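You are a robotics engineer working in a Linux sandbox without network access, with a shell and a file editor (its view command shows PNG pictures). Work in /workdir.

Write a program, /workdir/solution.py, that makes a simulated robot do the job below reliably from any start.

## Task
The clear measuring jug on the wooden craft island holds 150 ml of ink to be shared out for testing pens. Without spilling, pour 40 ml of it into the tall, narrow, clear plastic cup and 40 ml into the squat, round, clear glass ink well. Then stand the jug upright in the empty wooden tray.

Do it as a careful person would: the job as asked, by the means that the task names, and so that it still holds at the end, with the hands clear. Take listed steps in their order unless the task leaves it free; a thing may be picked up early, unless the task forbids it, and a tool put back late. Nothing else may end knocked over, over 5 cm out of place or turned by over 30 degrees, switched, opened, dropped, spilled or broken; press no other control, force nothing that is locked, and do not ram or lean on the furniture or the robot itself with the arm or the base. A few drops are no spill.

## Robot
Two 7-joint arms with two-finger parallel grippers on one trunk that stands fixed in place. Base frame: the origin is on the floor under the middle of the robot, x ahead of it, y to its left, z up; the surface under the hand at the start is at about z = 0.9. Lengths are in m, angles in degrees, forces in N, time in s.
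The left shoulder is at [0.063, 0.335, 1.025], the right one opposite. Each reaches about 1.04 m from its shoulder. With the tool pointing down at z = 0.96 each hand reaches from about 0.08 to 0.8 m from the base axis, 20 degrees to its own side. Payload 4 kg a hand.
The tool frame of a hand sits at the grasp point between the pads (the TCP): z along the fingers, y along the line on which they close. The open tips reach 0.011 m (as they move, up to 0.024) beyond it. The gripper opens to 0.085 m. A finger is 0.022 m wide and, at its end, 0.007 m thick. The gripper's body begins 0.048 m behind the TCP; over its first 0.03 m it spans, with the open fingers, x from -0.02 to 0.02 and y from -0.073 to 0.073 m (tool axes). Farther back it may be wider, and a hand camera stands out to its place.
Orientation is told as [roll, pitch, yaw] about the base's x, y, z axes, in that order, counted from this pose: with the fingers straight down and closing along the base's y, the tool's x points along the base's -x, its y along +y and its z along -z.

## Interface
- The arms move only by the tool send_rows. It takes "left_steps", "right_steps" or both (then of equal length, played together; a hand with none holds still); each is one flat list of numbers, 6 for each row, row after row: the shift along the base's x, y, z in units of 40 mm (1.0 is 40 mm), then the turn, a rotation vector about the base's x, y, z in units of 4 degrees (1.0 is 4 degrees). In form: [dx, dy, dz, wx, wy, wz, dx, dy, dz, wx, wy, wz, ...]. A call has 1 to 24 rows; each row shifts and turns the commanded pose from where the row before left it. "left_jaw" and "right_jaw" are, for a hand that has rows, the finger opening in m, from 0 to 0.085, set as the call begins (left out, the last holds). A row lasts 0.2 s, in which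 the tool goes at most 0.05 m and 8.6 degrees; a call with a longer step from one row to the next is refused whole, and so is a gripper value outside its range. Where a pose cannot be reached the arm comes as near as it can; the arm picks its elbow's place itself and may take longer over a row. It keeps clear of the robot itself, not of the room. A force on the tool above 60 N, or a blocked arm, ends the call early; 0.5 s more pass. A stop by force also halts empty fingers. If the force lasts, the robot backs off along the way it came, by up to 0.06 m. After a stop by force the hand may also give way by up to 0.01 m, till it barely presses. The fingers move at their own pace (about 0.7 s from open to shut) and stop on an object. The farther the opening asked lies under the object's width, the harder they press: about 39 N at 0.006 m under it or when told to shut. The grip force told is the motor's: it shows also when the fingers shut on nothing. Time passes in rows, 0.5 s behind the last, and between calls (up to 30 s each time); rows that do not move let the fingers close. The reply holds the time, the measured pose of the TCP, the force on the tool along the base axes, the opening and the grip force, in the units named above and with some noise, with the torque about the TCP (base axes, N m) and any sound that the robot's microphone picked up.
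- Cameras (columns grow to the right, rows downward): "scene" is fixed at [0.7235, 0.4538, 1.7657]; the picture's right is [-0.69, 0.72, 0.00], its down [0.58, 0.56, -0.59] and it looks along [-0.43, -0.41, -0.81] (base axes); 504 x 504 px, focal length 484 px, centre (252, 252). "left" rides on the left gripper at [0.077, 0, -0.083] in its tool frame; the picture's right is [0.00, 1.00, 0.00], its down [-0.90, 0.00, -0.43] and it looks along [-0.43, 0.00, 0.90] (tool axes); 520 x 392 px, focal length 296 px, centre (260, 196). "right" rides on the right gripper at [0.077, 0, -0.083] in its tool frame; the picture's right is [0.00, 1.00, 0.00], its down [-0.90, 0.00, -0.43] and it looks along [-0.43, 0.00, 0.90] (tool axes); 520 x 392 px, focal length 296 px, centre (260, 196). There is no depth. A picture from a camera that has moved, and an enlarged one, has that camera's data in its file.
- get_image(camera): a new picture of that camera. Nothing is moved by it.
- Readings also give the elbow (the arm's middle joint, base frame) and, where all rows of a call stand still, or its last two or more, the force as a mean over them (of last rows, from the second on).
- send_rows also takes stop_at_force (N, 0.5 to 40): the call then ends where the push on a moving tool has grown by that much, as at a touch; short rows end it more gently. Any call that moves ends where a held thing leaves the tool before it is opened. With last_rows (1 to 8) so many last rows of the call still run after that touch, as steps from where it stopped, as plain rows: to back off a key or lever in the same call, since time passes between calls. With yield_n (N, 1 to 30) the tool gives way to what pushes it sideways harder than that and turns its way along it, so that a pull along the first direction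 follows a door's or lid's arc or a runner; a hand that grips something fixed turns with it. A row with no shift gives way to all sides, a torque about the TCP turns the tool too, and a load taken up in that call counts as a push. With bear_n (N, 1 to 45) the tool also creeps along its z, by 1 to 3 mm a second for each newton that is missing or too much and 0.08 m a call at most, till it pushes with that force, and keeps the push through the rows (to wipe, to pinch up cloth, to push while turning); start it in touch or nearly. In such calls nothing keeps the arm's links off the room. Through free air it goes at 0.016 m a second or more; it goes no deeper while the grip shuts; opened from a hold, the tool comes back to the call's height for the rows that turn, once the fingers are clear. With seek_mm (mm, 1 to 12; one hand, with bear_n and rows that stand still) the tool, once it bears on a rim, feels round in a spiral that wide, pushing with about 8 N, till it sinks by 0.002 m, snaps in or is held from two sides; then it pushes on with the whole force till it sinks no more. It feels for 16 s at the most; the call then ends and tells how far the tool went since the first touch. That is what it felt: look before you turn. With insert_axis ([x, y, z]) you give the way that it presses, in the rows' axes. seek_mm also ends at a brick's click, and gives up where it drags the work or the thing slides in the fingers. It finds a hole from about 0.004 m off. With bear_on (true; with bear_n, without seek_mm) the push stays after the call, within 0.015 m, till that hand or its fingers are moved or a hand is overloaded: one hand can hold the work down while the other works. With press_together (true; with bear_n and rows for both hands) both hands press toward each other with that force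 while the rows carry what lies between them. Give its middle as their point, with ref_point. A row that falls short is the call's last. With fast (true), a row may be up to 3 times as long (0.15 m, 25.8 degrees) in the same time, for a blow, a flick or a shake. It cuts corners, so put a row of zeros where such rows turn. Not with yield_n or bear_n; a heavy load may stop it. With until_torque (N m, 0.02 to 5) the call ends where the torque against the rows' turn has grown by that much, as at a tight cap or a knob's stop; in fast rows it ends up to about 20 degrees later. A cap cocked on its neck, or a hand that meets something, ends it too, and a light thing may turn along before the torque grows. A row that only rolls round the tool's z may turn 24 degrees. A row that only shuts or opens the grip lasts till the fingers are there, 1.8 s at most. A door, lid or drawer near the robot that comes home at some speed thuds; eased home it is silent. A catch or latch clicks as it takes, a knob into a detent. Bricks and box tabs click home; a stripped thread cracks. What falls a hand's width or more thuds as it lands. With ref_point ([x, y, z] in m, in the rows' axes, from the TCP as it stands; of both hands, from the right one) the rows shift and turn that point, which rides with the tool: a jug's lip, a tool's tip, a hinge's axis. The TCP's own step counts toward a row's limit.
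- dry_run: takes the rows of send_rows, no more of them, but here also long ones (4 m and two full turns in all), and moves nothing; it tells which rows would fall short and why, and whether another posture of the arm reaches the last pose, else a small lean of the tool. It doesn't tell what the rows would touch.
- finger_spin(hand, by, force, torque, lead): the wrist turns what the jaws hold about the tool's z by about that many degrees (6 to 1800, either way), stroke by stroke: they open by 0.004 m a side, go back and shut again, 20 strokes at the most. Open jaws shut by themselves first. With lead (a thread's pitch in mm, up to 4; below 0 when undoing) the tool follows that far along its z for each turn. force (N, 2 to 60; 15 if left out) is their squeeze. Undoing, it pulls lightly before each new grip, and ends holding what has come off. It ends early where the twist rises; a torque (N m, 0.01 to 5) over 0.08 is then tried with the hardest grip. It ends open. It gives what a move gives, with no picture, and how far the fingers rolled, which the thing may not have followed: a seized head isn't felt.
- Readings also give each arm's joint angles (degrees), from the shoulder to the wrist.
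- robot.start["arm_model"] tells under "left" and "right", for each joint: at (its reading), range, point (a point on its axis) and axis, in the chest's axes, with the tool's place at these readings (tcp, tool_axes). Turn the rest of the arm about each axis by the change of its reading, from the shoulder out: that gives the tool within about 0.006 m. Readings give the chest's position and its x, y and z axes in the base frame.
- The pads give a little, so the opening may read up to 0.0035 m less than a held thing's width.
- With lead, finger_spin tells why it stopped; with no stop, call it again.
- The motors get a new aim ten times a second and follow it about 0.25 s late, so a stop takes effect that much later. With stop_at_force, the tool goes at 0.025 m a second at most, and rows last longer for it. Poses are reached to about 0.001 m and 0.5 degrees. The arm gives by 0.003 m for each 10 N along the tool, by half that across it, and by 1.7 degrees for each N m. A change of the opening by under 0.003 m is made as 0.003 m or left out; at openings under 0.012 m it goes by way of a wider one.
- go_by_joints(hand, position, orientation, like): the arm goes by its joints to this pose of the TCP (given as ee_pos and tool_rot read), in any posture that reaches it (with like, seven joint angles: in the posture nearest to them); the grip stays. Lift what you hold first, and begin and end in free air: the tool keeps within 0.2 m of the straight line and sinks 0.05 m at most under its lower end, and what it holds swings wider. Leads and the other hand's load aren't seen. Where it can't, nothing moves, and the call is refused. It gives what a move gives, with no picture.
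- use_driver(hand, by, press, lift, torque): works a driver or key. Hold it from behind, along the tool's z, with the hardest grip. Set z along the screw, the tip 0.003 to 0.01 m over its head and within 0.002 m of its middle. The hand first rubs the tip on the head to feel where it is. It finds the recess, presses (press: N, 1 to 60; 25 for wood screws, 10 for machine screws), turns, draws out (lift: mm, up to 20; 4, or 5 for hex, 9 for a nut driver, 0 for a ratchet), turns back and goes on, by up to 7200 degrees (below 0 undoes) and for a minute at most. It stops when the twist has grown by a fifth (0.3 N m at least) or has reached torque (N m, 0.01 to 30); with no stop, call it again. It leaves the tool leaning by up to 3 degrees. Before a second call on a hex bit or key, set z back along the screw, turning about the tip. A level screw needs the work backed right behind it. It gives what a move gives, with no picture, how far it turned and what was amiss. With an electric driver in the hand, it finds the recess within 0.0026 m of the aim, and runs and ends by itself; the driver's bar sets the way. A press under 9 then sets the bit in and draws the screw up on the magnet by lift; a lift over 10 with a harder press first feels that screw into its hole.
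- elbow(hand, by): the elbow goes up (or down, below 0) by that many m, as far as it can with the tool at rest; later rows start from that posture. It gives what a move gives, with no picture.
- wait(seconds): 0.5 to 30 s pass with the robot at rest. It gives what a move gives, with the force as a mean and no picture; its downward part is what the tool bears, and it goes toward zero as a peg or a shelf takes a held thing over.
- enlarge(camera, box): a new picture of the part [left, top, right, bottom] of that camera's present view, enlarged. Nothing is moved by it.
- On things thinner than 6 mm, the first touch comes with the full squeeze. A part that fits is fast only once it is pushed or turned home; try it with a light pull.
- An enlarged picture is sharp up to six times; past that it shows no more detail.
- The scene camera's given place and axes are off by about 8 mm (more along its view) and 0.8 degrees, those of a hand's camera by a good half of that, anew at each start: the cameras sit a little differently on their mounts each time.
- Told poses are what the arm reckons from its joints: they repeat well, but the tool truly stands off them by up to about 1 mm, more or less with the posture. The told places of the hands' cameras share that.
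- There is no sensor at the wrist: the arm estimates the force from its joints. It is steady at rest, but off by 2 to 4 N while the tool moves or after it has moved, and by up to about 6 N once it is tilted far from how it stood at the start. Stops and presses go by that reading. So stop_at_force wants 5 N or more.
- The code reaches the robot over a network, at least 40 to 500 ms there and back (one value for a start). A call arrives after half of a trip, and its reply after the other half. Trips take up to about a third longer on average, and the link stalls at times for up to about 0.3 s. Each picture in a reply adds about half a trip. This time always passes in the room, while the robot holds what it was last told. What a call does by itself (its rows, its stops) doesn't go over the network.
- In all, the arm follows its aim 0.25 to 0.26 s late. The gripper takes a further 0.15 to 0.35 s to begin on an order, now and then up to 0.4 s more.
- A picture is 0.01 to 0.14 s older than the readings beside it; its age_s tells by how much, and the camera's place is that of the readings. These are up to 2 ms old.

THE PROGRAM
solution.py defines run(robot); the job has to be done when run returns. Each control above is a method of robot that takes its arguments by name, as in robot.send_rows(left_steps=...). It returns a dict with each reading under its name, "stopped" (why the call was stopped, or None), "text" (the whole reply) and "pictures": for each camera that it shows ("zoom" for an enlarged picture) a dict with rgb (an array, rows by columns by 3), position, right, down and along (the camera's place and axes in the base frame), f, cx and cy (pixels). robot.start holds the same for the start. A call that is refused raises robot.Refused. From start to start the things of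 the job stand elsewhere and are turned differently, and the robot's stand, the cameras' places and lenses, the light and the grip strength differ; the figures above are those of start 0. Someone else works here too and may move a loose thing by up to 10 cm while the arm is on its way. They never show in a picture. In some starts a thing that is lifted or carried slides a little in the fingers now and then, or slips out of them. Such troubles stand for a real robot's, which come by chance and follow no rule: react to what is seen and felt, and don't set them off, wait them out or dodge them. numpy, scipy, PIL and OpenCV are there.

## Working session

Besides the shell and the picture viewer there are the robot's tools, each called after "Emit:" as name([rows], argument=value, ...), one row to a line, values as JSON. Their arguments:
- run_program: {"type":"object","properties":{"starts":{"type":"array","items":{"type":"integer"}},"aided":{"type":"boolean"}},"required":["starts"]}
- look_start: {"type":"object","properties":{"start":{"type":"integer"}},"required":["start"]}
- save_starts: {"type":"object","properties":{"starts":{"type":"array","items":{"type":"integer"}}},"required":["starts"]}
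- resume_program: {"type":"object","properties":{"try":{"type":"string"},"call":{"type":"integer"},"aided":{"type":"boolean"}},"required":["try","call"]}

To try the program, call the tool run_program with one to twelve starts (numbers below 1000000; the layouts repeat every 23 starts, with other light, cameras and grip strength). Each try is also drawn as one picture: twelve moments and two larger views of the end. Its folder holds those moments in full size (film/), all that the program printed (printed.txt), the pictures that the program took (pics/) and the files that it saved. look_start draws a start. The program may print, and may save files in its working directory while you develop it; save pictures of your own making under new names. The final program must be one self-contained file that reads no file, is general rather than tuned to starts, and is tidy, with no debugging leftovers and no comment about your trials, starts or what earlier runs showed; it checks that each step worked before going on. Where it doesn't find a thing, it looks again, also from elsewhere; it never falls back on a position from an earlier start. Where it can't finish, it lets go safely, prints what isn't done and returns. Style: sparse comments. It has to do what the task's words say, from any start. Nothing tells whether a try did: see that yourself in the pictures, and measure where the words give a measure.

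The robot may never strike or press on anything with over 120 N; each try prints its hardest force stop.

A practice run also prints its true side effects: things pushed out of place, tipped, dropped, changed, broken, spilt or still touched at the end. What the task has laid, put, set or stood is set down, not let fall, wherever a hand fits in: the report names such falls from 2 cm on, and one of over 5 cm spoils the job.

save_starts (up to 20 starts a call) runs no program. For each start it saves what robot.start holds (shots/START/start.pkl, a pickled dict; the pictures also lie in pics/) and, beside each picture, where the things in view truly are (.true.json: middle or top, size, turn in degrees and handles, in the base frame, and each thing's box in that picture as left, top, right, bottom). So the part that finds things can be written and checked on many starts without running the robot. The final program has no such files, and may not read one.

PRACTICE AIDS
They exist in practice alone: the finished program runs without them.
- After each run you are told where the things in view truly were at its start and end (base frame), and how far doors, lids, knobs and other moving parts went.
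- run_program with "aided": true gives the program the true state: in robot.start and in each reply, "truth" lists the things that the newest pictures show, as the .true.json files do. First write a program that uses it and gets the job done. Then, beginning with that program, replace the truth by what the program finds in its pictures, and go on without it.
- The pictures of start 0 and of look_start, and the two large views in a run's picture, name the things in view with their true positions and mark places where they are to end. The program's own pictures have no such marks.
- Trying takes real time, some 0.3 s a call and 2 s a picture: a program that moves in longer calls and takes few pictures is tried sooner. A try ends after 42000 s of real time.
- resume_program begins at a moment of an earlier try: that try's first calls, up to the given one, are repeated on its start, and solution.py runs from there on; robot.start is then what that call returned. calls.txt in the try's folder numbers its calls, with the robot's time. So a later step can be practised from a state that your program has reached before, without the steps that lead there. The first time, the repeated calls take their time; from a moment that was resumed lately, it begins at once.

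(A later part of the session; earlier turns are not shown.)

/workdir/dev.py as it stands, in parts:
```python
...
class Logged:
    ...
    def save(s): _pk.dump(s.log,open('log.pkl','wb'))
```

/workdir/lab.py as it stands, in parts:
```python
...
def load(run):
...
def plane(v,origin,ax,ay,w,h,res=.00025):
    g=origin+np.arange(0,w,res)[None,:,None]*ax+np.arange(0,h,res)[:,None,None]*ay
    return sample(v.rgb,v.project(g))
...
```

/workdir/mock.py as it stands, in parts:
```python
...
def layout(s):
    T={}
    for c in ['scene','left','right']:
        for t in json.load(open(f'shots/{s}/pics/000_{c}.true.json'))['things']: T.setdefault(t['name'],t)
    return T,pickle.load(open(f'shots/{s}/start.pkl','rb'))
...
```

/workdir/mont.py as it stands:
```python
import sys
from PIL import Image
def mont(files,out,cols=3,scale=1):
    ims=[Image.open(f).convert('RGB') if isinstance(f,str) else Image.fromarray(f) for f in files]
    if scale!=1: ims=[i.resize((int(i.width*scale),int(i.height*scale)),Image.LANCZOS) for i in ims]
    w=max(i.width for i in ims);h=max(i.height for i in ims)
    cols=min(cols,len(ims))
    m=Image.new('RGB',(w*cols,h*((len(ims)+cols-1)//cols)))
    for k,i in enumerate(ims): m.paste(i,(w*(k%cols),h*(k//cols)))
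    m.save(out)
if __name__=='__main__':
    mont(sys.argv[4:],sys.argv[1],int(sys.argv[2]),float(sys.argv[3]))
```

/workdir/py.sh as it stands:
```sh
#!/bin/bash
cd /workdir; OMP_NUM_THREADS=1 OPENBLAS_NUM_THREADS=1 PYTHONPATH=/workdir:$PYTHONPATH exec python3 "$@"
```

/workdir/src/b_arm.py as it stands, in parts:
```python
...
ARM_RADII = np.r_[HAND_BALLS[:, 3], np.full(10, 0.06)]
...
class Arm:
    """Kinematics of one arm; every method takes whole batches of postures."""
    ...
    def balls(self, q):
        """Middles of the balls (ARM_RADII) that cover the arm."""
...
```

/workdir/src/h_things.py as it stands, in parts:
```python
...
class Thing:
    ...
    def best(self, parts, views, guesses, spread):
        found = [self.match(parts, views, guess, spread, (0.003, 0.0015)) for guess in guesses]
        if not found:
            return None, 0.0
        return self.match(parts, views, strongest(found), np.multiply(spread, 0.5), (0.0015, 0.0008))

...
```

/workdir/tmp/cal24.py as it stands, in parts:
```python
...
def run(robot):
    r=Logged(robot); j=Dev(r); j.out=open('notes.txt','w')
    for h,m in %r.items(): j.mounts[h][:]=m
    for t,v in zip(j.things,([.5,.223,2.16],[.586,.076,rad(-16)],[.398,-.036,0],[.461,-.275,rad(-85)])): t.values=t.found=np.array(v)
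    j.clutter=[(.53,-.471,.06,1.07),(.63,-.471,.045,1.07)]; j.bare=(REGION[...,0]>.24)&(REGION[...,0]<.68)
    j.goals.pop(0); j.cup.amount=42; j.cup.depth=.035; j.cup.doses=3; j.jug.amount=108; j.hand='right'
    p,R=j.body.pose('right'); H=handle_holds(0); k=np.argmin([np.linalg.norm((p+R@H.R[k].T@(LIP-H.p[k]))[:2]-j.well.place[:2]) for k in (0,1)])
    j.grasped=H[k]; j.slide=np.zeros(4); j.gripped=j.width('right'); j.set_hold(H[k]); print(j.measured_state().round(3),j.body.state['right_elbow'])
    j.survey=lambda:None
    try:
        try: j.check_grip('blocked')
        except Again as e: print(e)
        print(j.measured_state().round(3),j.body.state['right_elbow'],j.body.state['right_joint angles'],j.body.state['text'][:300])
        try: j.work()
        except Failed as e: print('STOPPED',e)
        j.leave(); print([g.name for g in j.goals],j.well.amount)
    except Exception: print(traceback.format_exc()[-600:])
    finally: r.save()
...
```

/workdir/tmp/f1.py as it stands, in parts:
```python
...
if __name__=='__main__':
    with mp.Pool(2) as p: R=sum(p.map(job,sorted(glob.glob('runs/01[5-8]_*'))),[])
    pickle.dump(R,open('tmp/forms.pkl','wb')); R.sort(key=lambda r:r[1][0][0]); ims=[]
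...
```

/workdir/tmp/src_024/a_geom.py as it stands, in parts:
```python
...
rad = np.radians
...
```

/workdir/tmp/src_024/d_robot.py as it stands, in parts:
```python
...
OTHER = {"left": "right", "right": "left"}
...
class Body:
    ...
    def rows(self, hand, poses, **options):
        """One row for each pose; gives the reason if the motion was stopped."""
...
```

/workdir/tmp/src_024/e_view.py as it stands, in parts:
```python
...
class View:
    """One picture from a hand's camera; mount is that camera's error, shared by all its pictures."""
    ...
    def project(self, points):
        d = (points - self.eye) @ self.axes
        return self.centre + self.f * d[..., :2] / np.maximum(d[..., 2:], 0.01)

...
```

Emit:
run_program(starts=[12,304,2001,2002,2003,2004,2005,2006,2007,2008,2009,2010], aided=true)

```text
start 12: the program ran to its end; ended at 357 s after 166 calls; force stops 0; side effects: none; picture: runs/026_start12/film.png
truly, at the start (base frame, m): measuring jug middle [0.493, 0.234, 0.972], turned 124.0 degrees; pen cup middle [0.586, 0.076, 0.942], turned -16.0 degrees; ink well middle [0.398, -0.036, 0.923], turned -133.0 degrees; finished work tray middle [0.461, -0.275, 0.917], turned -85.0 degrees; paste pump middle [0.549, -0.471, 1.044], slid to -0.0 (shut 0.0, open 0.013)
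truly, at the end (base frame, m): measuring jug middle [0.47, -0.272, 0.98], turned 164.0 degrees; pen cup middle [0.586, 0.076, 0.942], turned -16.0 degrees; ink well middle [0.398, -0.036, 0.923], turned -133.0 degrees; finished work tray middle [0.461, -0.275, 0.917], turned -85.0 degrees; paste pump middle [0.549, -0.471, 1.044], slid to -0.0 (shut 0.0, open 0.013); paste dispenser middle [0.53, -0.471, 0.956], turned 90.0 degrees; wrapping cloth middle [0.56, 0.52, 0.9], its own corners [[0.399, 0.341, 0.9], [0.739, 0.359, 0.9], [0.721, 0.699, 0.9], [0.381, 0.681, 0.9]], 100% lying open; paste pot middle [0.63, -0.471, 0.923], turned 0.0 degrees
truly, parts that move: paste pump slides from 0 (shut) to 13 (open) mm: -0 at the start, -0 to -0 on the way, -0 at the end
Planning anew: the ink well cannot be watched there.
Planning anew: the jug has slid in the fingers.
left [] 37.7 39.0
356.6

start 304: the program ran to its end; ended at 231 s after 111 calls; force stops 0; side effects: none; picture: runs/026_start304/film.png
truly, at the start (base frame, m): measuring jug middle [0.571, 0.282, 0.972], turned 24.0 degrees; pen cup middle [0.453, 0.078, 0.942], turned 53.0 degrees; ink well middle [0.45, -0.01, 0.923], turned 59.0 degrees; finished work tray middle [0.544, -0.215, 0.917], turned -175.0 degrees; wrapping cloth middle [0.56, 0.57, 0.9], its own corners [[0.399, 0.391, 0.9], [0.739, 0.409, 0.9], [0.721, 0.749, 0.9], [0.381, 0.731, 0.9]], 100% lying open; paste pump middle [0.549, -0.437, 1.044], slid to -0.0 (shut 0.0, open 0.013); paste dispenser middle [0.53, -0.437, 0.956], turned 90.0 degrees
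truly, at the end (base frame, m): measuring jug middle [0.544, -0.213, 0.98], turned 3.0 degrees; pen cup middle [0.453, 0.078, 0.942], turned 53.0 degrees; ink well middle [0.45, -0.01, 0.923], turned 59.0 degrees; finished work tray middle [0.544, -0.215, 0.917], turned -175.0 degrees; paste pump middle [0.549, -0.437, 1.044], slid to -0.0 (shut 0.0, open 0.013); paste dispenser middle [0.53, -0.437, 0.956], turned 90.0 degrees; wrapping cloth middle [0.56, 0.57, 0.9], its own corners [[0.399, 0.391, 0.9], [0.739, 0.409, 0.9], [0.721, 0.749, 0.9], [0.381, 0.731, 0.9]], 100% lying open; paste pot middle [0.63, -0.437, 0.923], turned 0.0 degrees
truly, parts that move: paste pump slides from 0 (shut) to 13 (open) mm: -0 at the start, -0 to -0 on the way, -0 at the end
left [] 41.4 38.6
230.4

start 2001: the program ran to its end; ended at 458 s after 201 calls; force stops 0; side effects: none; picture: runs/026_start2001/film.png
truly, at the start (base frame, m): measuring jug middle [0.447, 0.284, 0.972], turned 126.0 degrees; pen cup middle [0.523, 0.05, 0.942], turned 6.0 degrees; ink well middle [0.325, 0.09, 0.923], turned 130.0 degrees; finished work tray middle [0.369, -0.186, 0.917], turned -3.0 degrees; paste dispenser middle [0.396, -0.4, 0.956], turned 90.0 degrees; ink swab middle [0.6, 0.134, 0.904], turned 90.0 degrees; swatch card middle [0.65, -0.01, 0.901], turned 0.0 degrees; paste pot middle [0.496, -0.4, 0.923], turned 0.0 degrees
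truly, at the end (base frame, m): measuring jug middle [0.37, -0.186, 0.98], turned 155.0 degrees; pen cup middle [0.523, 0.05, 0.942], turned 6.0 degrees; ink well middle [0.325, 0.09, 0.923], turned 130.0 degrees; finished work tray middle [0.369, -0.186, 0.917], turned -2.0 degrees; paste pump middle [0.415, -0.4, 1.044], slid to -0.0 (shut 0.0, open 0.013); paste dispenser middle [0.396, -0.4, 0.956], turned 90.0 degrees; paste pot middle [0.496, -0.4, 0.923], turned 0.0 degrees; wrapping cloth middle [0.46, 0.57, 0.9], its own corners [[0.299, 0.391, 0.9], [0.639, 0.409, 0.9], [0.621, 0.749, 0.9], [0.281, 0.731, 0.9]], 100% lying open
truly, parts that move: paste pump slides from 0 (shut) to 13 (open) mm: -0 at the start, -0 to -0 on the way, -0 at the end
shift jug [0.02  0.068 0.175]
Planning anew: the jug is 0.070 m from where it was.
Planning anew: the jug has slid in the fingers.
Planning anew: the jug has slid in the fingers.
left [] 40.3 40.0
458.3

start 2002: the program ran to its end; ended at 322 s after 141 calls; force stops 0; side effects: none; picture: runs/026_start2002/film.png
truly, at the start (base frame, m): measuring jug middle [0.593, 0.257, 0.972], turned -85.0 degrees; pen cup middle [0.387, 0.183, 0.942], turned -120.0 degrees; ink well middle [0.573, -0.069, 0.923], turned -24.0 degrees; finished work tray middle [0.484, -0.22, 0.917], turned 0.0 degrees; wrapping cloth middle [0.56, 0.57, 0.9], its own corners [[0.399, 0.391, 0.9], [0.739, 0.409, 0.9], [0.721, 0.749, 0.9], [0.381, 0.731, 0.9]], 100% lying open; paste dispenser middle [0.484, -0.4, 0.956], turned 90.0 degrees
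truly, at the end (base frame, m): measuring jug middle [0.487, -0.222, 0.98], turned 162.0 degrees; pen cup middle [0.387, 0.183, 0.942], turned -120.0 degrees; ink well middle [0.573, -0.069, 0.923], turned -24.0 degrees; finished work tray middle [0.484, -0.22, 0.917], turned 0.0 degrees; paste pump middle [0.503, -0.4, 1.044], slid to -0.0 (shut 0.0, open 0.013); paste dispenser middle [0.484, -0.4, 0.956], turned 90.0 degrees; paste pot middle [0.584, -0.4, 0.923], turned 0.0 degrees; wrapping cloth middle [0.56, 0.57, 0.9], its own corners [[0.399, 0.391, 0.9], [0.739, 0.409, 0.9], [0.721, 0.749, 0.9], [0.381, 0.731, 0.9]], 100% lying open
truly, parts that move: paste pump slides from 0 (shut) to 13 (open) mm: -0 at the start, -0 to -0 on the way, -0 at the end
shift jug [-0.02  -0.054  0.072]
Planning anew: the way to the jug was not free.
Planning anew: the jug is 0.059 m from where it was.
left [] 40.1 38.4
322.1

start 2003: the program ran to its end; ended at 392 s after 186 calls; force stops 0; side effects: none; picture: runs/026_start2003/film.png
truly, at the start (base frame, m): measuring jug middle [0.491, 0.344, 0.972], turned -84.0 degrees; pen cup middle [0.324, -0.164, 0.942], turned -149.0 degrees; ink well middle [0.377, 0.07, 0.923], turned 2.0 degrees; finished work tray middle [0.48, -0.307, 0.917], turned 0.0 degrees; paste pump middle [0.499, -0.487, 1.044], slid to -0.0 (shut 0.0, open 0.013); paste dispenser middle [0.48, -0.487, 0.956], turned 90.0 degrees; ink swab middle [0.65, 0.184, 0.904], turned 90.0 degrees
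truly, at the end (base frame, m): measuring jug middle [0.484, -0.304, 0.98], turned 5.0 degrees; pen cup middle [0.324, -0.164, 0.942], turned -150.0 degrees; ink well middle [0.377, 0.07, 0.923], turned 2.0 degrees; finished work tray middle [0.48, -0.307, 0.917], turned 0.0 degrees; paste pump middle [0.499, -0.487, 1.044], slid to -0.0 (shut 0.0, open 0.013); paste dispenser middle [0.48, -0.487, 0.956], turned 90.0 degrees; paste pot middle [0.58, -0.487, 0.923], turned 0.0 degrees; wrapping cloth middle [0.51, 0.62, 0.9], its own corners [[0.349, 0.441, 0.9], [0.689, 0.459, 0.9], [0.671, 0.799, 0.9], [0.331, 0.781, 0.9]], 100% lying open
truly, parts that move: paste pump slides from 0 (shut) to 13 (open) mm: -0 at the start, -0 to -0 on the way, -0 at the end
shift jug [ 0.048 -0.043  0.053]
Planning anew: the jug is 0.065 m from where it was.
left [] 40.5 38.5
392.4

start 2004: the program ran to its end; ended at 407 s after 164 calls; force stops 0; side effects: none; picture: runs/026_start2004/film.png
truly, at the start (base frame, m): measuring jug middle [0.452, 0.29, 0.972], turned -137.0 degrees; pen cup middle [0.424, 0.073, 0.942], turned -96.0 degrees; ink well middle [0.631, -0.134, 0.923], turned -28.0 degrees; finished work tray middle [0.53, -0.34, 0.917], turned 0.0 degrees; paste pump middle [0.549, -0.52, 1.044], slid to -0.0 (shut 0.0, open 0.013)
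truly, at the end (base frame, m): measuring jug middle [0.532, -0.337, 0.98], turned 48.0 degrees; pen cup middle [0.424, 0.073, 0.942], turned -96.0 degrees; ink well middle [0.631, -0.134, 0.923], turned -28.0 degrees; finished work tray middle [0.53, -0.34, 0.917], turned 0.0 degrees; paste pump middle [0.549, -0.52, 1.044], slid to -0.0 (shut 0.0, open 0.013); paste dispenser middle [0.53, -0.52, 0.956], turned 90.0 degrees
truly, parts that move: paste pump slides from 0 (shut) to 13 (open) mm: -0 at the start, -0 to -0 on the way, -0 at the end
shift jug [-0.021  0.079  0.056]
Planning anew: the jug is 0.081 m from where it was.
left [] 40.3 39.7
407.2

start 2005: the program ran to its end; ended at 423 s after 178 calls; force stops 0; side effects: none; picture: runs/026_start2005/film.png
truly, at the start (base frame, m): measuring jug middle [0.514, 0.24, 0.972], turned -164.0 degrees; pen cup middle [0.36, 0.182, 0.942], turned -48.0 degrees; ink well middle [0.533, 0.078, 0.923], turned 112.0 degrees; finished work tray middle [0.454, -0.15, 0.917], turned 138.0 degrees; paste pump middle [0.499, -0.363, 1.044], slid to -0.0 (shut 0.0, open 0.013); paste dispenser middle [0.48, -0.363, 0.956], turned 90.0 degrees
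truly, at the end (base frame, m): measuring jug middle [0.461, -0.151, 0.98], turned 156.0 degrees; pen cup middle [0.36, 0.182, 0.942], turned -48.0 degrees; ink well middle [0.533, 0.078, 0.923], turned 112.0 degrees; finished work tray middle [0.454, -0.15, 0.917], turned 138.0 degrees; paste pump middle [0.499, -0.363, 1.044], slid to -0.0 (shut 0.0, open 0.013); paste dispenser middle [0.48, -0.363, 0.956], turned 90.0 degrees; wrapping cloth middle [0.51, 0.57, 0.9], its own corners [[0.349, 0.391, 0.9], [0.689, 0.409, 0.9], [0.671, 0.749, 0.9], [0.331, 0.731, 0.9]], 100% lying open; paste pot middle [0.58, -0.363, 0.923], turned 0.0 degrees
truly, parts that move: paste pump slides from 0 (shut) to 13 (open) mm: -0 at the start, -0 to -0 on the way, -0 at the end; cordless iron heat dial turns from 0 (shut) to 270 (open) degrees: 0 at the start, 0 to 0 on the way, 0 at the end
shift cup [-0.03  -0.069  0.005]
Planning anew: the cup is 0.075 m from where it was.
Planning anew: the jug has slid in the fingers.
Planning anew: the way to the jug was not free.
left [] 40.6 39.2
422.4

start 2006: the program ran to its end; ended at 343 s after 134 calls; force stops 0; side effects: none; picture: runs/026_start2006/film.png
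truly, at the start (base frame, m): measuring jug middle [0.571, 0.282, 0.972], turned 24.0 degrees; pen cup middle [0.453, 0.078, 0.942], turned 53.0 degrees; ink well middle [0.45, -0.01, 0.923], turned 59.0 degrees; finished work tray middle [0.544, -0.215, 0.917], turned -175.0 degrees; wrapping cloth middle [0.56, 0.57, 0.9], its own corners [[0.399, 0.391, 0.9], [0.739, 0.409, 0.9], [0.721, 0.749, 0.9], [0.381, 0.731, 0.9]], 100% lying open; paste pump middle [0.549, -0.437, 1.044], slid to -0.0 (shut 0.0, open 0.013); paste dispenser middle [0.53, -0.437, 0.956], turned 90.0 degrees
truly, at the end (base frame, m): measuring jug middle [0.545, -0.219, 0.98], turned 5.0 degrees; pen cup middle [0.453, 0.078, 0.942], turned 53.0 degrees; ink well middle [0.45, -0.01, 0.923], turned 59.0 degrees; finished work tray middle [0.544, -0.215, 0.917], turned -175.0 degrees; paste pump middle [0.549, -0.437, 1.044], slid to -0.0 (shut 0.0, open 0.013); paste dispenser middle [0.53, -0.437, 0.956], turned 90.0 degrees; wrapping cloth middle [0.56, 0.57, 0.9], its own corners [[0.399, 0.391, 0.9], [0.739, 0.409, 0.9], [0.721, 0.749, 0.9], [0.381, 0.731, 0.9]], 100% lying open; paste pot middle [0.63, -0.437, 0.923], turned 0.0 degrees
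truly, parts that move: paste pump slides from 0 (shut) to 13 (open) mm: -0 at the start, -0 to -0 on the way, -0 at the end
shift cup [-0.087 -0.035 -0.165]
Planning anew: the cup is 0.094 m from where it was.
left [] 39.3 40.5
342.9

start 2007: the program ran to its end; ended at 1558 s after 557 calls; force stops 0; side effects: rack pack3 was pushed out of place; rack was changed; picture: runs/026_start2007/film.png
truly, at the start (base frame, m): measuring jug middle [0.416, 0.281, 0.972], turned 17.0 degrees; pen cup middle [0.535, 0.158, 0.942], turned 176.0 degrees; ink well middle [0.427, 0.127, 0.923], turned -173.0 degrees; finished work tray middle [0.445, -0.083, 0.917], turned -109.0 degrees; paste dispenser middle [0.402, -0.4, 0.956], turned 90.0 degrees
truly, at the end (base frame, m): measuring jug middle [0.454, -0.086, 0.98], turned 176.0 degrees; pen cup middle [0.535, 0.158, 0.942], turned 176.0 degrees; ink well middle [0.427, 0.127, 0.923], turned -173.0 degrees; finished work tray middle [0.445, -0.083, 0.917], turned -109.0 degrees; paste pump middle [0.421, -0.4, 1.044], slid to -0.0 (shut 0.0, open 0.013); paste dispenser middle [0.402, -0.4, 0.956], turned 90.0 degrees; paste pot middle [0.502, -0.4, 0.923], turned 0.0 degrees; wrapping cloth middle [0.51, 0.57, 0.9], its own corners [[0.349, 0.391, 0.9], [0.689, 0.409, 0.9], [0.671, 0.749, 0.9], [0.331, 0.731, 0.9]], 100% lying open
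truly, parts that move: paste pump slides from 0 (shut) to 13 (open) mm: -0 at the start, -0 to -0 on the way, -0 at the end; cordless iron heat dial turns from 0 (shut) to 270 (open) degrees: 0 at the start, 0 to 0 on the way, 0 at the end
shift ink well [-0.088  0.009 -0.105]
Planning anew: the jug is 0.014 m from where it was.
Planning anew: the jug is 0.014 m from where it was.
Planning anew: the jug is 0.014 m from where it was.
Planning anew: the jug is 0.014 m from where it was.
Planning anew: the jug is 0.013 m from where it was.
Planning anew: the jug is 0.014 m from where it was.
Planning anew: the jug is 0.014 m from where it was.
Planning anew: the jug is 0.014 m from where it was.
Planning anew: the jug is 0.014 m from where it was.
Planning anew: the jug is 0.013 m from where it was.
Planning anew: the jug is 0.013 m from where it was.
Planning anew: the jug is 0.013 m from where it was.
Planning anew: the jug is 0.014 m from where it was.
Planning anew: the jug is 0.013 m from where it was.
Planning anew: the jug is 0.014 m from where it was.
Planning anew: the jug is 0.014 m from where it was.
Planning anew: the jug is 0.013 m from where it was.
Planning anew: the jug is 0.013 m from where it was.
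Planning anew: the jug is 0.014 m from where it was.
Planning anew: the jug is 0.013 m from where it was.
Planning anew: the jug is 0.013 m from where it was.
Planning anew: the jug is 0.013 m from where it was.
Planning anew: the jug is 0.013 m from where it was.
Planning anew: the jug is 0.014 m from where it was.
Planning anew: the jug is 0.014 m from where it was.
Planning anew: the jug is 0.014 m from where it was.
Planning anew: the ink well is 0.088 m from where it was.
left [] 40.1 39.6
1558.3

start 2008: the program ran to its end; ended at 388 s after 168 calls; force stops 0; side effects: none; picture: runs/026_start2008/film.png
truly, at the start (base frame, m): measuring jug middle [0.517, 0.251, 0.972], turned 121.0 degrees; pen cup middle [0.449, 0.044, 0.942], turned -160.0 degrees; ink well middle [0.597, 0.088, 0.923], turned -72.0 degrees; finished work tray middle [0.528, -0.176, 0.917], turned -48.0 degrees; paste dispenser middle [0.501, -0.4, 0.956], turned 90.0 degrees
truly, at the end (base frame, m): measuring jug middle [0.531, -0.178, 0.98], turned 90.0 degrees; pen cup middle [0.449, 0.044, 0.942], turned -160.0 degrees; ink well middle [0.597, 0.088, 0.923], turned -72.0 degrees; finished work tray middle [0.528, -0.176, 0.917], turned -48.0 degrees; paste pump middle [0.52, -0.4, 1.044], slid to -0.0 (shut 0.0, open 0.013); paste dispenser middle [0.501, -0.4, 0.956], turned 90.0 degrees; paste pot middle [0.601, -0.4, 0.923], turned 0.0 degrees; wrapping cloth middle [0.56, 0.57, 0.9], its own corners [[0.399, 0.391, 0.9], [0.739, 0.409, 0.9], [0.721, 0.749, 0.9], [0.381, 0.731, 0.9]], 100% lying open
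truly, parts that move: paste pump slides from 0 (shut) to 13 (open) mm: -0 at the start, -0 to -0 on the way, -0 at the end
shift ink well [-0.002  0.051 -0.013]
Planning anew: the jug is 0.002 m from where it was.
Planning anew: the ink well is 0.054 m from where it was.
left [] 40.6 38.6
388.2

start 2009: the program ran to its end; ended at 362 s after 164 calls; force stops 0; side effects: none; picture: runs/026_start2009/film.png
truly, at the start (base frame, m): measuring jug middle [0.503, 0.285, 0.972], turned 89.0 degrees; pen cup middle [0.406, 0.109, 0.942], turned 153.0 degrees; ink well middle [0.526, 0.129, 0.923], turned -138.0 degrees; finished work tray middle [0.387, -0.098, 0.917], turned 160.0 degrees; paste pump middle [0.449, -0.36, 1.044], slid to -0.0 (shut 0.0, open 0.013); ink swab middle [0.6, 0.134, 0.904], turned 90.0 degrees; paste dispenser middle [0.43, -0.36, 0.956], turned 90.0 degrees; swatch card middle [0.65, -0.01, 0.901], turned 0.0 degrees; paste pot middle [0.53, -0.36, 0.923], turned 0.0 degrees; wrapping cloth middle [0.46, 0.57, 0.9], its own corners [[0.299, 0.391, 0.9], [0.639, 0.409, 0.9], [0.621, 0.749, 0.9], [0.281, 0.731, 0.9]], 100% lying open
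truly, at the end (base frame, m): measuring jug middle [0.386, -0.1, 0.98], turned -36.0 degrees; pen cup middle [0.406, 0.109, 0.942], turned 153.0 degrees; ink well middle [0.526, 0.129, 0.923], turned -138.0 degrees; finished work tray middle [0.387, -0.098, 0.917], turned 161.0 degrees; paste pump middle [0.449, -0.36, 1.044], slid to -0.0 (shut 0.0, open 0.013); paste dispenser middle [0.43, -0.36, 0.956], turned 90.0 degrees; paste pot middle [0.53, -0.36, 0.923], turned 0.0 degrees; wrapping cloth middle [0.46, 0.57, 0.9], its own corners [[0.299, 0.391, 0.9], [0.639, 0.409, 0.9], [0.621, 0.749, 0.9], [0.281, 0.731, 0.9]], 100% lying open
truly, parts that move: paste pump slides from 0 (shut) to 13 (open) mm: -0 at the start, -0 to -0 on the way, -0 at the end
shift tray [-0.048 -0.037  0.118]
Planning anew: the tray is 0.059 m from where it was.
left [] 37.7 39.7
362.0

start 2010: the program ran to its end; ended at 274 s after 127 calls; force stops 0; side effects: none; picture: runs/026_start2010/film.png
truly, at the start (base frame, m): measuring jug middle [0.587, 0.308, 0.972], turned 179.0 degrees; pen cup middle [0.575, 0.015, 0.942], turned 102.0 degrees; ink well middle [0.572, 0.152, 0.923], turned 42.0 degrees; finished work tray middle [0.543, -0.213, 0.917], turned 168.0 degrees; paste pump middle [0.498, -0.4, 1.044], slid to -0.0 (shut 0.0, open 0.013); wrapping cloth middle [0.56, 0.57, 0.9], its own corners [[0.399, 0.391, 0.9], [0.739, 0.409, 0.9], [0.721, 0.749, 0.9], [0.381, 0.731, 0.9]], 100% lying open; paste dispenser middle [0.479, -0.4, 0.956], turned 90.0 degrees
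truly, at the end (base frame, m): measuring jug middle [0.543, -0.212, 0.98], turned 174.0 degrees; pen cup middle [0.575, 0.015, 0.942], turned 102.0 degrees; ink well middle [0.572, 0.152, 0.923], turned 42.0 degrees; finished work tray middle [0.543, -0.213, 0.917], turned 168.0 degrees; paste pump middle [0.498, -0.4, 1.044], slid to -0.0 (shut 0.0, open 0.013); paste dispenser middle [0.479, -0.4, 0.956], turned 90.0 degrees; paste pot middle [0.579, -0.4, 0.923], turned 0.0 degrees; wrapping cloth middle [0.56, 0.57, 0.9], its own corners [[0.399, 0.391, 0.9], [0.739, 0.409, 0.9], [0.721, 0.749, 0.9], [0.381, 0.731, 0.9]], 100% lying open
truly, parts that move: paste pump slides from 0 (shut) to 13 (open) mm: -0 at the start, -0 to -0 on the way, -0 at the end
shift tray [-0.043  0.047  0.064]
Planning anew: the tray is 0.064 m from where it was.
left [] 38.8 38.5
274.0
```

```bash
cd /workdir; sed -n 1,45p runs/026_start2007/notes.txt | cut -c1-110; tail -42 runs/026_start2007/notes.txt | grep -v hold | cut -c1-100 | head -20
```

```text
42 search jug -2,-1,-18 m0.41
60 search jug -1,-0,-1 m0.22
60 search tray -1,-0,-1 m0.64
60 search well 1,-2,-0 m0.38
60 search cup -1,-1,-4 m0.36
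60 leg cup left r1 c0.6
83 above left 0.01
88 confirm jug -1,-3,-1 m0.32
96 lifted 0.0095
96 leg cup left r1 c0.6
108 confirm cup 1,0,-4 m0.15
111 hold y-0 z-0 r0 t-0.3 m0.21 tilt 49.9/50 e[-1  0  0][-1 -1  0] w9.5
116 confirm cup 1,0,-4 m0.16
116 hold y2 z0 r0 t0.9 m0.23 tilt 49.9/50 e[-1  0  1][-2  0  1] w9.5
125 confirm cup -0,0,0 m0.42
125 dose 72.20 V150 +20.4 now 20.4 b81
125 hold y2 z1 r-0 t1.0 m0.22 tilt 50.4/51 e[0 0 1][-1  0  1] w9.5
137 confirm cup 0,0,-2 m0.42
137 dose 72.30 V130 +10.6 now 31.0 b78
137 hold y3 z1 r0 t1.9 m0.21 tilt 50.1/50 e[-1  0  1][-1  1  2] w9.5
149 confirm cup -0,0,0 m0.43
149 dose 72.85 V119 +9.1 now 40.1 b78
154 leg spot left r1 c0.0
187 hold y0 z-1 r0 t1.3 m0.31 tilt 0.1/0 e[ 0 -1  0][-2 -1  0] w9.5
197 touch stopped in row 9 (left hand): the force on the too -0.0
205 search jug -1,-0,-1 m0.44
210 search jug 12,3,10 m0.16
210 turn left -45.0
231 above left 0.022
236 confirm jug 14,0,11 m0.01
245 search jug -1,-1,7 m0.38
249 search jug 13,3,10 m0.17
249 turn left 120.0
273 above left 0.022
277 confirm jug 1,-1,11 m0.38
289 search jug -0,-1,9 m0.39
294 search jug 13,3,10 m0.17
294 turn left 120.0
305 above left 0.022
309 confirm jug 1,-1,12 m0.38
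319 search jug -1,-1,7 m0.38
324 search jug 12,3,10 m0.16
324 turn left 120.0
335 above left 0.022
339 confirm jug 1,-1,12 m0.39
1228 search jug -1,-1,7 m0.38
1232 search jug 12,3,10 m0.17
1232 leg well right r2 c4.4
1248 above right 0.01
1253 confirm jug 11,2,10 m0.04
1269 search jug -1,-1,7 m0.38
1274 search jug -1,-0,0 m0.24
1274 leg well right r2 c2.4
1287 above right 0.01
1291 confirm jug -3,2,-0 m0.26
1299 lifted 0.0095
1299 leg well right r2 c2.4
1311 confirm well -85,7,0 m0.03
1335 search well 1,-3,-0 m0.19
1347 search well 0,-3,-0 m0.30
1347 leg spot right r1 c0.8
1385 touch stopped in row 9 (right hand): the force on the to 0.0006
1393 search jug 0,0,-1 m0.37
1400 search jug -2,0,0 m0.26
1400 leg well left r2 c6.6
```

View /workdir/runs/026_start2007/film.png

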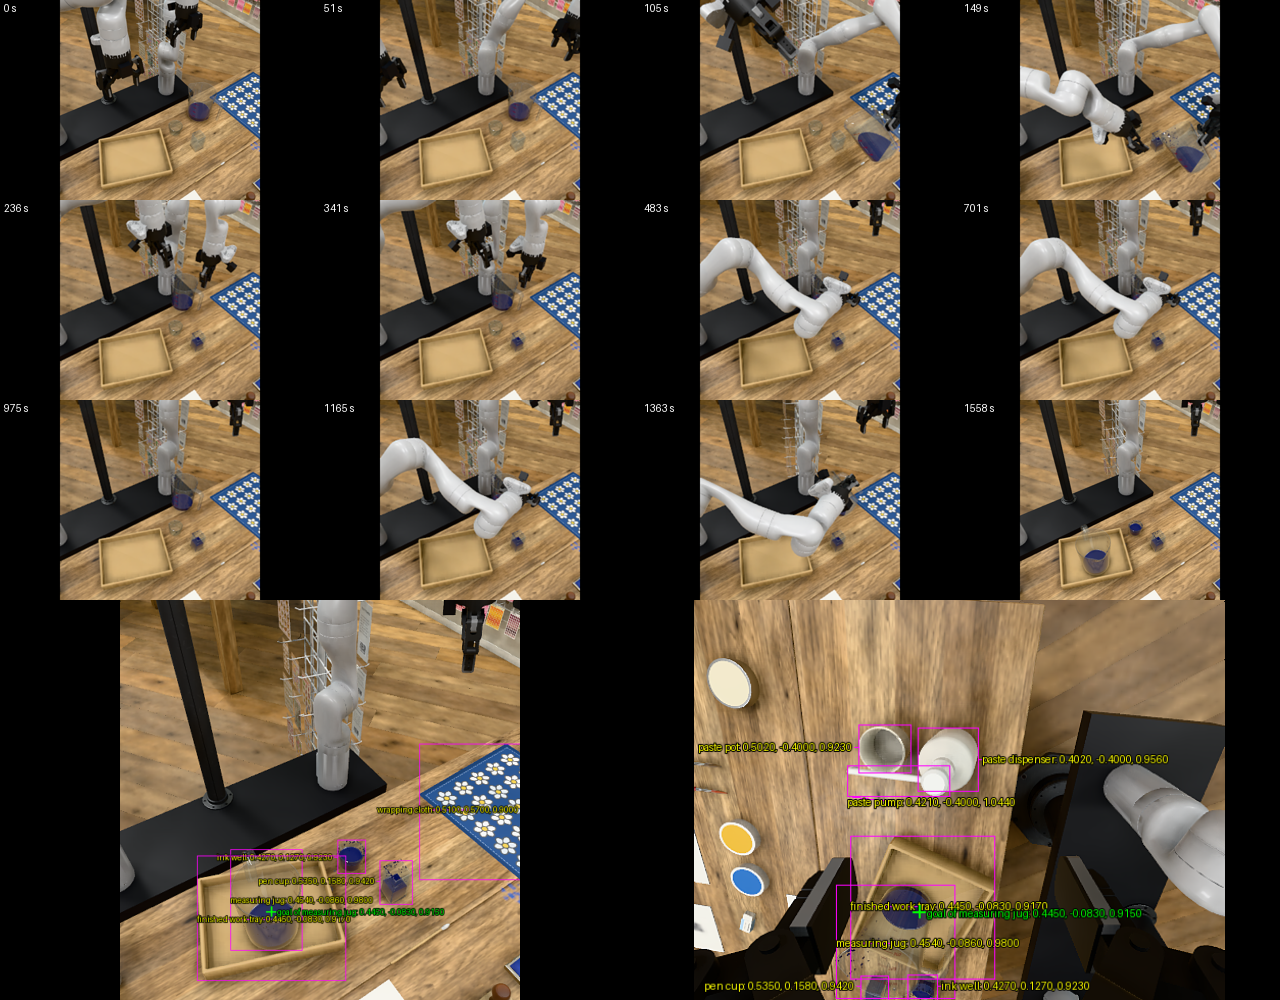

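```bash
cd /workdir && cat > tmp/r1.py <<'EOF'
from lab import *
L=pickle.load(open('runs/026_start2007/log.pkl','rb')); names={}; arms={h:Arm(L[0][2],h) for h in OTHER}; t=0; prev=None; rows=[]
for tag,k,r in L:
    t=r.get('time_s',t)
    for x in r.get('truth',[]): names.setdefault(x['name'],[]).append((t,x.get('centre'),x.get('size')))
    tx=r.get('text','')
    for l in tx.split('\n'):
        if any(w in l for w in('leant','sound','thud','REFUSED','heard')): print(t,tag,l[:150])
    if 'left_ee_pos' in r:
        q={h:rad(r[h+'_joint angles']) for h in OTHER}
        if prev:
            for h in OTHER:
                b=arms[h].balls(np.linspace(prev[h],q[h],12)).reshape(-1,3); rr=np.resize(ARM_RADII,len(b)); i=(b[:,0]-rr).argmin(); rows.append((b[i,0]-rr[i],t,h,tag,b[i].round(2),i%25))
        prev=q
print({n:v[0][1:] for n,v in names.items() if 'rack' in n or 'pack' in n}); print(list(names))
for x in sorted(rows,key=lambda x:x[0])[:8]: print(x)
print(L[0][2]['pictures']['scene']['position'])
EOF
./py.sh tmp/r1.py | cut -c1-600 | sort | uniq | head -40; grep -l -i rack shots/*/pics/*.true.json | head -3
```

```text
(np.float64(-0.17763417038158502), 1335.4, 'left', 'go_by_joints:', array([-0.12,  0.25,  1.4 ]), np.int64(20))
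(np.float64(-0.23355949664872994), 1310.8, 'left', 'go_by_joints:', array([-0.17,  0.44,  1.36]), np.int64(20))
(np.float64(-0.23803270474043497), 1347.2, 'left', 'go_by_joints:', array([-0.18,  0.32,  1.37]), np.int64(20))
(np.float64(-0.23803270474043497), 1363.5, 'left', 'go_by_joints:', array([-0.18,  0.32,  1.37]), np.int64(20))
(np.float64(-0.24069925958648836), 1372.3, 'left', 'go_by_joints:', array([-0.18,  0.45,  1.35]), np.int64(20))
(np.float64(-0.24069925958648836), 1375.4, 'left', 'go_by_joints:', array([-0.18,  0.45,  1.35]), np.int64(20))
(np.float64(-0.26937129586507375), 1317.1, 'left', 'go_by_joints:', array([-0.21,  0.42,  1.34]), np.int64(20))
(np.float64(-0.26937129586507375), 1323.2, 'left', 'go_by_joints:', array([-0.21,  0.42,  1.34]), np.int64(20))
1317.1 go_by_joints: the left upper arm leant on something, up to 61 N
1372.3 go_by_joints: the left upper arm leant on something, up to 69 N
1375.4 go_by_joints: the left upper arm leant on something, up to 23 N
[ 0.858 -0.225  1.7  ]
['measuring jug', 'pen cup', 'ink well', 'finished work tray', 'paste dispenser', 'ink swab', 'swatch card', 'book plate stamp', 'blue ink pad', 'art eraser', 'paste pot', 'blue paint cake', 'yellow paint cake', 'wrapping cloth', 'paste pump', 'cordless iron heat dial', 'cordless iron', 'light box cord', 'light box', 'light box plug', 'sketch board', 'book plate', 'origami sheet', 'moon origami pack', 'leaf origami pack', 'glue tin']
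{'moon origami pack': ([0.471, 0.164, 0.628], [0.15, 0.15, 0.011]), 'leaf origami pack': ([0.469, 0.336, 0.617], [0.15, 0.15, 0.011])}
```

```bash
cd /workdir && cat > tmp/r2.py <<'EOF'
from lab import *
out=[]
for run in sorted(glob.glob('runs/01[5-8]_*')+glob.glob('runs/02[46]_*')):
    if not os.path.exists(run+'/log.pkl'): continue
    L=pickle.load(open(run+'/log.pkl','rb')); arms={h:Arm(L[0][2],h) for h in OTHER}; prev=None; best={h:(9,) for h in OTHER}; side={h:(0,) for h in OTHER}; t=0
    for tag,k,r in L:
        t=r.get('time_s',t)
        for l in r.get('text','').split('\n'):
            if 'leant' in l: print(run[5:],t,tag,l[:100],r['left_elbow'],r['right_elbow'],r['left_ee_pos'],r['right_ee_pos'])
        if 'left_ee_pos' in r:
            q={h:rad(r[h+'_joint angles']) for h in OTHER}
            if prev:
                for h in OTHER:
                    b=arms[h].balls(np.linspace(prev[h],q[h],8)).reshape(-1,3); rr=np.resize(ARM_RADII,len(b)); i=(b[:,0]-rr).argmin()
                    best[h]=min(best[h],(round(b[i,0]-rr[i],2),round(b[i,1],2),round(b[i,2],2)))
                    i=(abs(b[:,1])+rr).argmax(); side[h]=max(side[h],(round(abs(b[i,1])+rr[i],2),round(b[i,0],2),round(b[i,2],2)))
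            prev=q
    out.append((run[5:],best,side))
for h in OTHER:
    print(h,'back',' '.join('%s:%.2f,%.2f,%.2f'%(r.replace('start',''),*b[h]) for r,b,s in sorted(out,key=lambda o:o[1][h])[:14]))
    print(h,np.percentile([b[h][0] for r,b,s in out],[10,25,50,75,90]))
    print(h,'side',' '.join('%s:%.2f,%.2f,%.2f'%(r.replace('start',''),*s[h]) for r,b,s in sorted(out,key=lambda o:o[2][h])[::-1][:8]))
EOF
./py.sh tmp/r2.py | cut -c1-700; python3 - <<'EOF'
import pickle
for s in range(23):
    st=pickle.load(open(f'/workdir/shots/{s}/start.pkl','rb')); print(s,st['pictures']['scene']['position'],end=' ')
EOF
```

```text
018_start298 166.2 go_by_joints: the left forearm leant on something, up to 15 N [0.385, 0.5423, 1.188] [0.199, -0.1509, 1.379] [0.5896, 0.2445, 1.0833] [0.4122, 0.0976, 1.222]
026_start2007 1317.1 go_by_joints: the left upper arm leant on something, up to 61 N [-0.2091, 0.42, 1.3361] [0.3781, -0.2561, 1.29] [0.1903, 0.1815, 1.373] [0.4673, 0.2238, 1.1874]
026_start2007 1372.3 go_by_joints: the left upper arm leant on something, up to 69 N [-0.1809, 0.4471, 1.35] [0.322, -0.252, 1.345] [0.2151, 0.3966, 1.1055] [0.4124, 0.2594, 1.0565]
026_start2007 1375.4 go_by_joints: the left upper arm leant on something, up to 23 N [-0.0871, 0.313, 1.4189] [0.3221, -0.2529, 1.3451] [0.2058, 0.3869, 1.0909] [0.4122, 0.2594, 1.057]
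left back 018_298:-0.28,0.20,1.31 026_2007:-0.27,0.42,1.34 017_289:-0.23,0.41,1.37 024_1037:-0.21,0.24,1.38 026_2003:-0.21,0.24,1.38 016_290:-0.18,0.19,1.38 016_298:-0.18,0.19,1.38 024_1054:-0.17,0.24,1.40 016_300:-0.16,0.25,1.68 026_12:-0.16,0.28,1.41 017_298:-0.16,0.31,1.41 018_296:-0.16,0.46,1.39 015_295:-0.14,0.24,1.41 018_295:-0.14,0.24,1.41
left [-0.173 -0.12  -0.07  -0.06  -0.06 ]
left side 017_290:1.02,0.07,1.35 018_297:0.95,0.36,1.44 024_1049:0.95,0.34,1.23 018_290:0.95,0.31,1.25 026_2005:0.88,0.39,1.27 026_2010:0.88,0.32,1.38 018_301:0.87,0.51,1.46 026_2007:0.86,0.52,1.46
right back 018_293:-0.34,-0.21,1.25 026_2009:-0.33,-0.27,1.28 024_1052:-0.33,-0.19,1.25 024_1047:-0.30,-0.47,1.28 018_261:-0.30,-0.28,1.32 016_289:-0.29,-0.18,1.29 015_292:-0.29,-0.17,1.29 015_293:-0.29,-0.13,1.26 015_291:-0.28,-0.37,1.33 024_1043:-0.28,-0.29,1.33 015_295:-0.25,-0.19,1.33 015_289:-0.24,-0.22,1.35 016_303:-0.23,-0.42,1.37 018_289:-0.23,-0.11,1.30
right [-0.29 -0.17 -0.07 -0.06 -0.06]
right side 024_1024:0.81,0.11,1.03 026_12:0.79,0.55,1.41 024_1047:0.75,0.26,1.10 026_2006:0.73,0.11,1.26 026_2005:0.72,0.43,1.66 017_297:0.70,0.31,1.38 026_2004:0.68,0.55,1.39 018_298:0.67,-0.07,1.31
0 [0.7235 0.4538 1.7657] 1 [0.7145 0.5747 1.7164] 2 [ 1.1147 -0.4419  2.0273] 3 [0.5823 0.6395 1.712 ] 4 [ 0.869  -0.0756  1.8943] 5 [ 1.0665 -0.2264  1.6738] 6 [0.7421 0.9114 1.8154] 7 [1.0163 0.373  1.6293] 8 [0.779  0.5959 1.5902] 9 [ 0.9257 -0.3184  1.8547] 10 [0.7069 0.3153 1.7843] 11 [ 0.8938 -0.0784  1.7621] 12 [ 0.9485 -0.0765  1.7951] 13 [ 1.1048 -0.2312  1.6108] 14 [1.1892 0.0439 1.9749] 15 [ 0.7699 -0.5178  1.7152] 16 [ 0.8857 -0.3341  1.677 ] 17 [ 0.8313 -0.1918  1.7902] 18 [0.9149 0.0124 1.733 ] 19 [ 0.9504 -0.1395  1.6675] 20 [ 0.7714 -0.3494  1.6733] 21 [0.7997 0.3617 1.6626] 22 [ 0.9011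 -0.1828  1.7444] 
```

```bash
cd /workdir && cat > tmp/r3.py <<'EOF'
from lab import *
import json
from PIL import Image
ims=[]
for s in (2,9,15,20,13,14):
    st=pickle.load(open(f'shots/{s}/start.pkl','rb')); p=st['pictures']['scene']; v=View(p,np.zeros(6)); im=p['rgb'].copy()
    T={t['name']:t for c in('scene','left','right') for t in json.load(open(f'shots/{s}/pics/000_{c}.true.json'))['things']}
    print(s,T.get('wrapping cloth',{}).get('centre'),[ (n,T[n]['centre']) for n in T if 'rack' in n])
    for z,col in((0,(255,0,0)),(1.0,(0,255,0))):
        for x in np.arange(-.8,0.01,.2):
            for y in np.arange(.2,1.01,.2):
                u=v.project(np.array([x,y,z])); cv2.circle(im,tuple(u.astype(int).tolist()),2,col,-1)
                if z==0 and abs(y-.6)<.01 or z==0 and abs(x+.4)<.01: cv2.putText(im,'%.1f,%.1f'%(x,y),tuple(u.astype(int).tolist()),0,.33,(255,255,255))
    ims.append(im[:300])
Image.fromarray(np.vstack([np.hstack(ims[:3]),np.hstack(ims[3:])])).save('tmp/rack.png')
EOF
./py.sh tmp/r3.py
```

```text
2 None []
9 [0.56, 0.57, 0.9] []
15 None []
20 None []
13 None []
14 None []
```

View /workdir/tmp/rack.png

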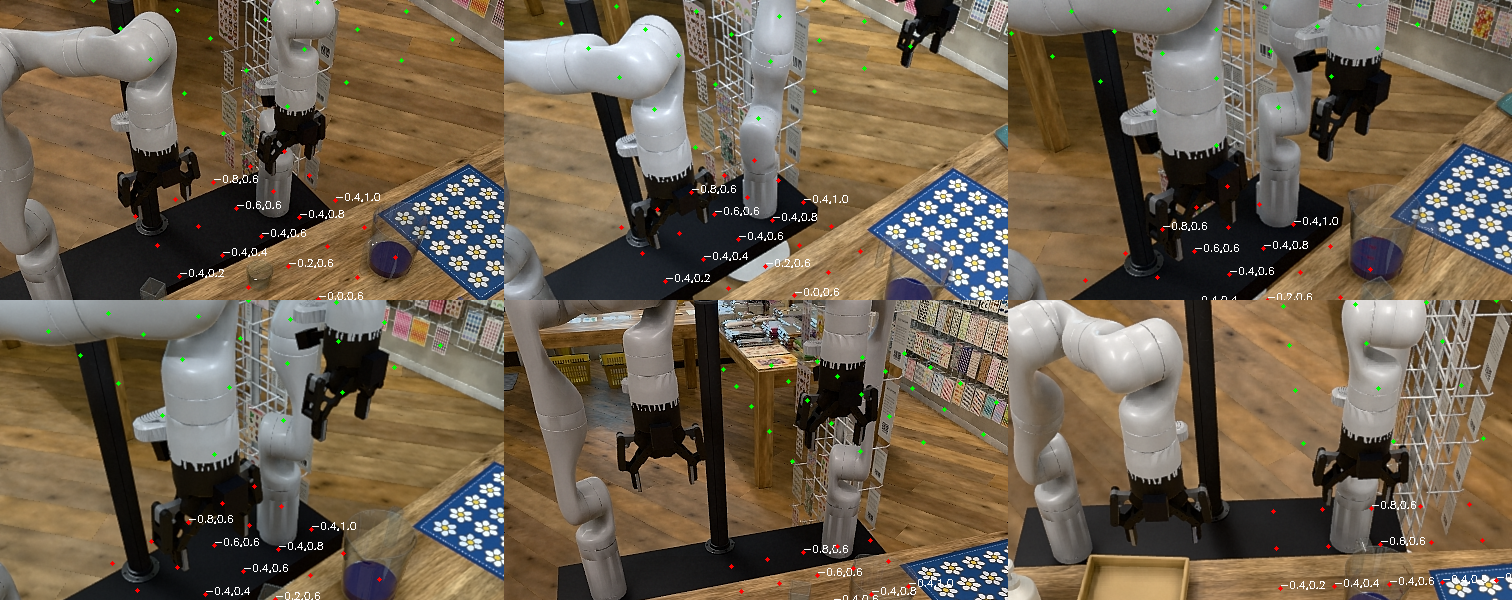

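```bash
cd /workdir && cat > tmp/r4.py <<'EOF'
from lab import *
from PIL import Image
ims=[]
for s in (9,16,19,22,17,5):
    st=pickle.load(open(f'shots/{s}/start.pkl','rb')); v=View(st['pictures']['scene'],np.zeros(6))
    im=plane(v,np.array([-.8,.2,.02]),np.array([0,1.,0]),np.array([1.,0,0]),.8,.8,.0032).copy()
    for k in range(0,250,31): im[k,::3]=255,0,0; im[::3,k]=255,0,0
    ims.append(im)
Image.fromarray(np.hstack(ims)).save('tmp/rack.png')
EOF
./py.sh tmp/r4.py
```

```text
(no output)
```

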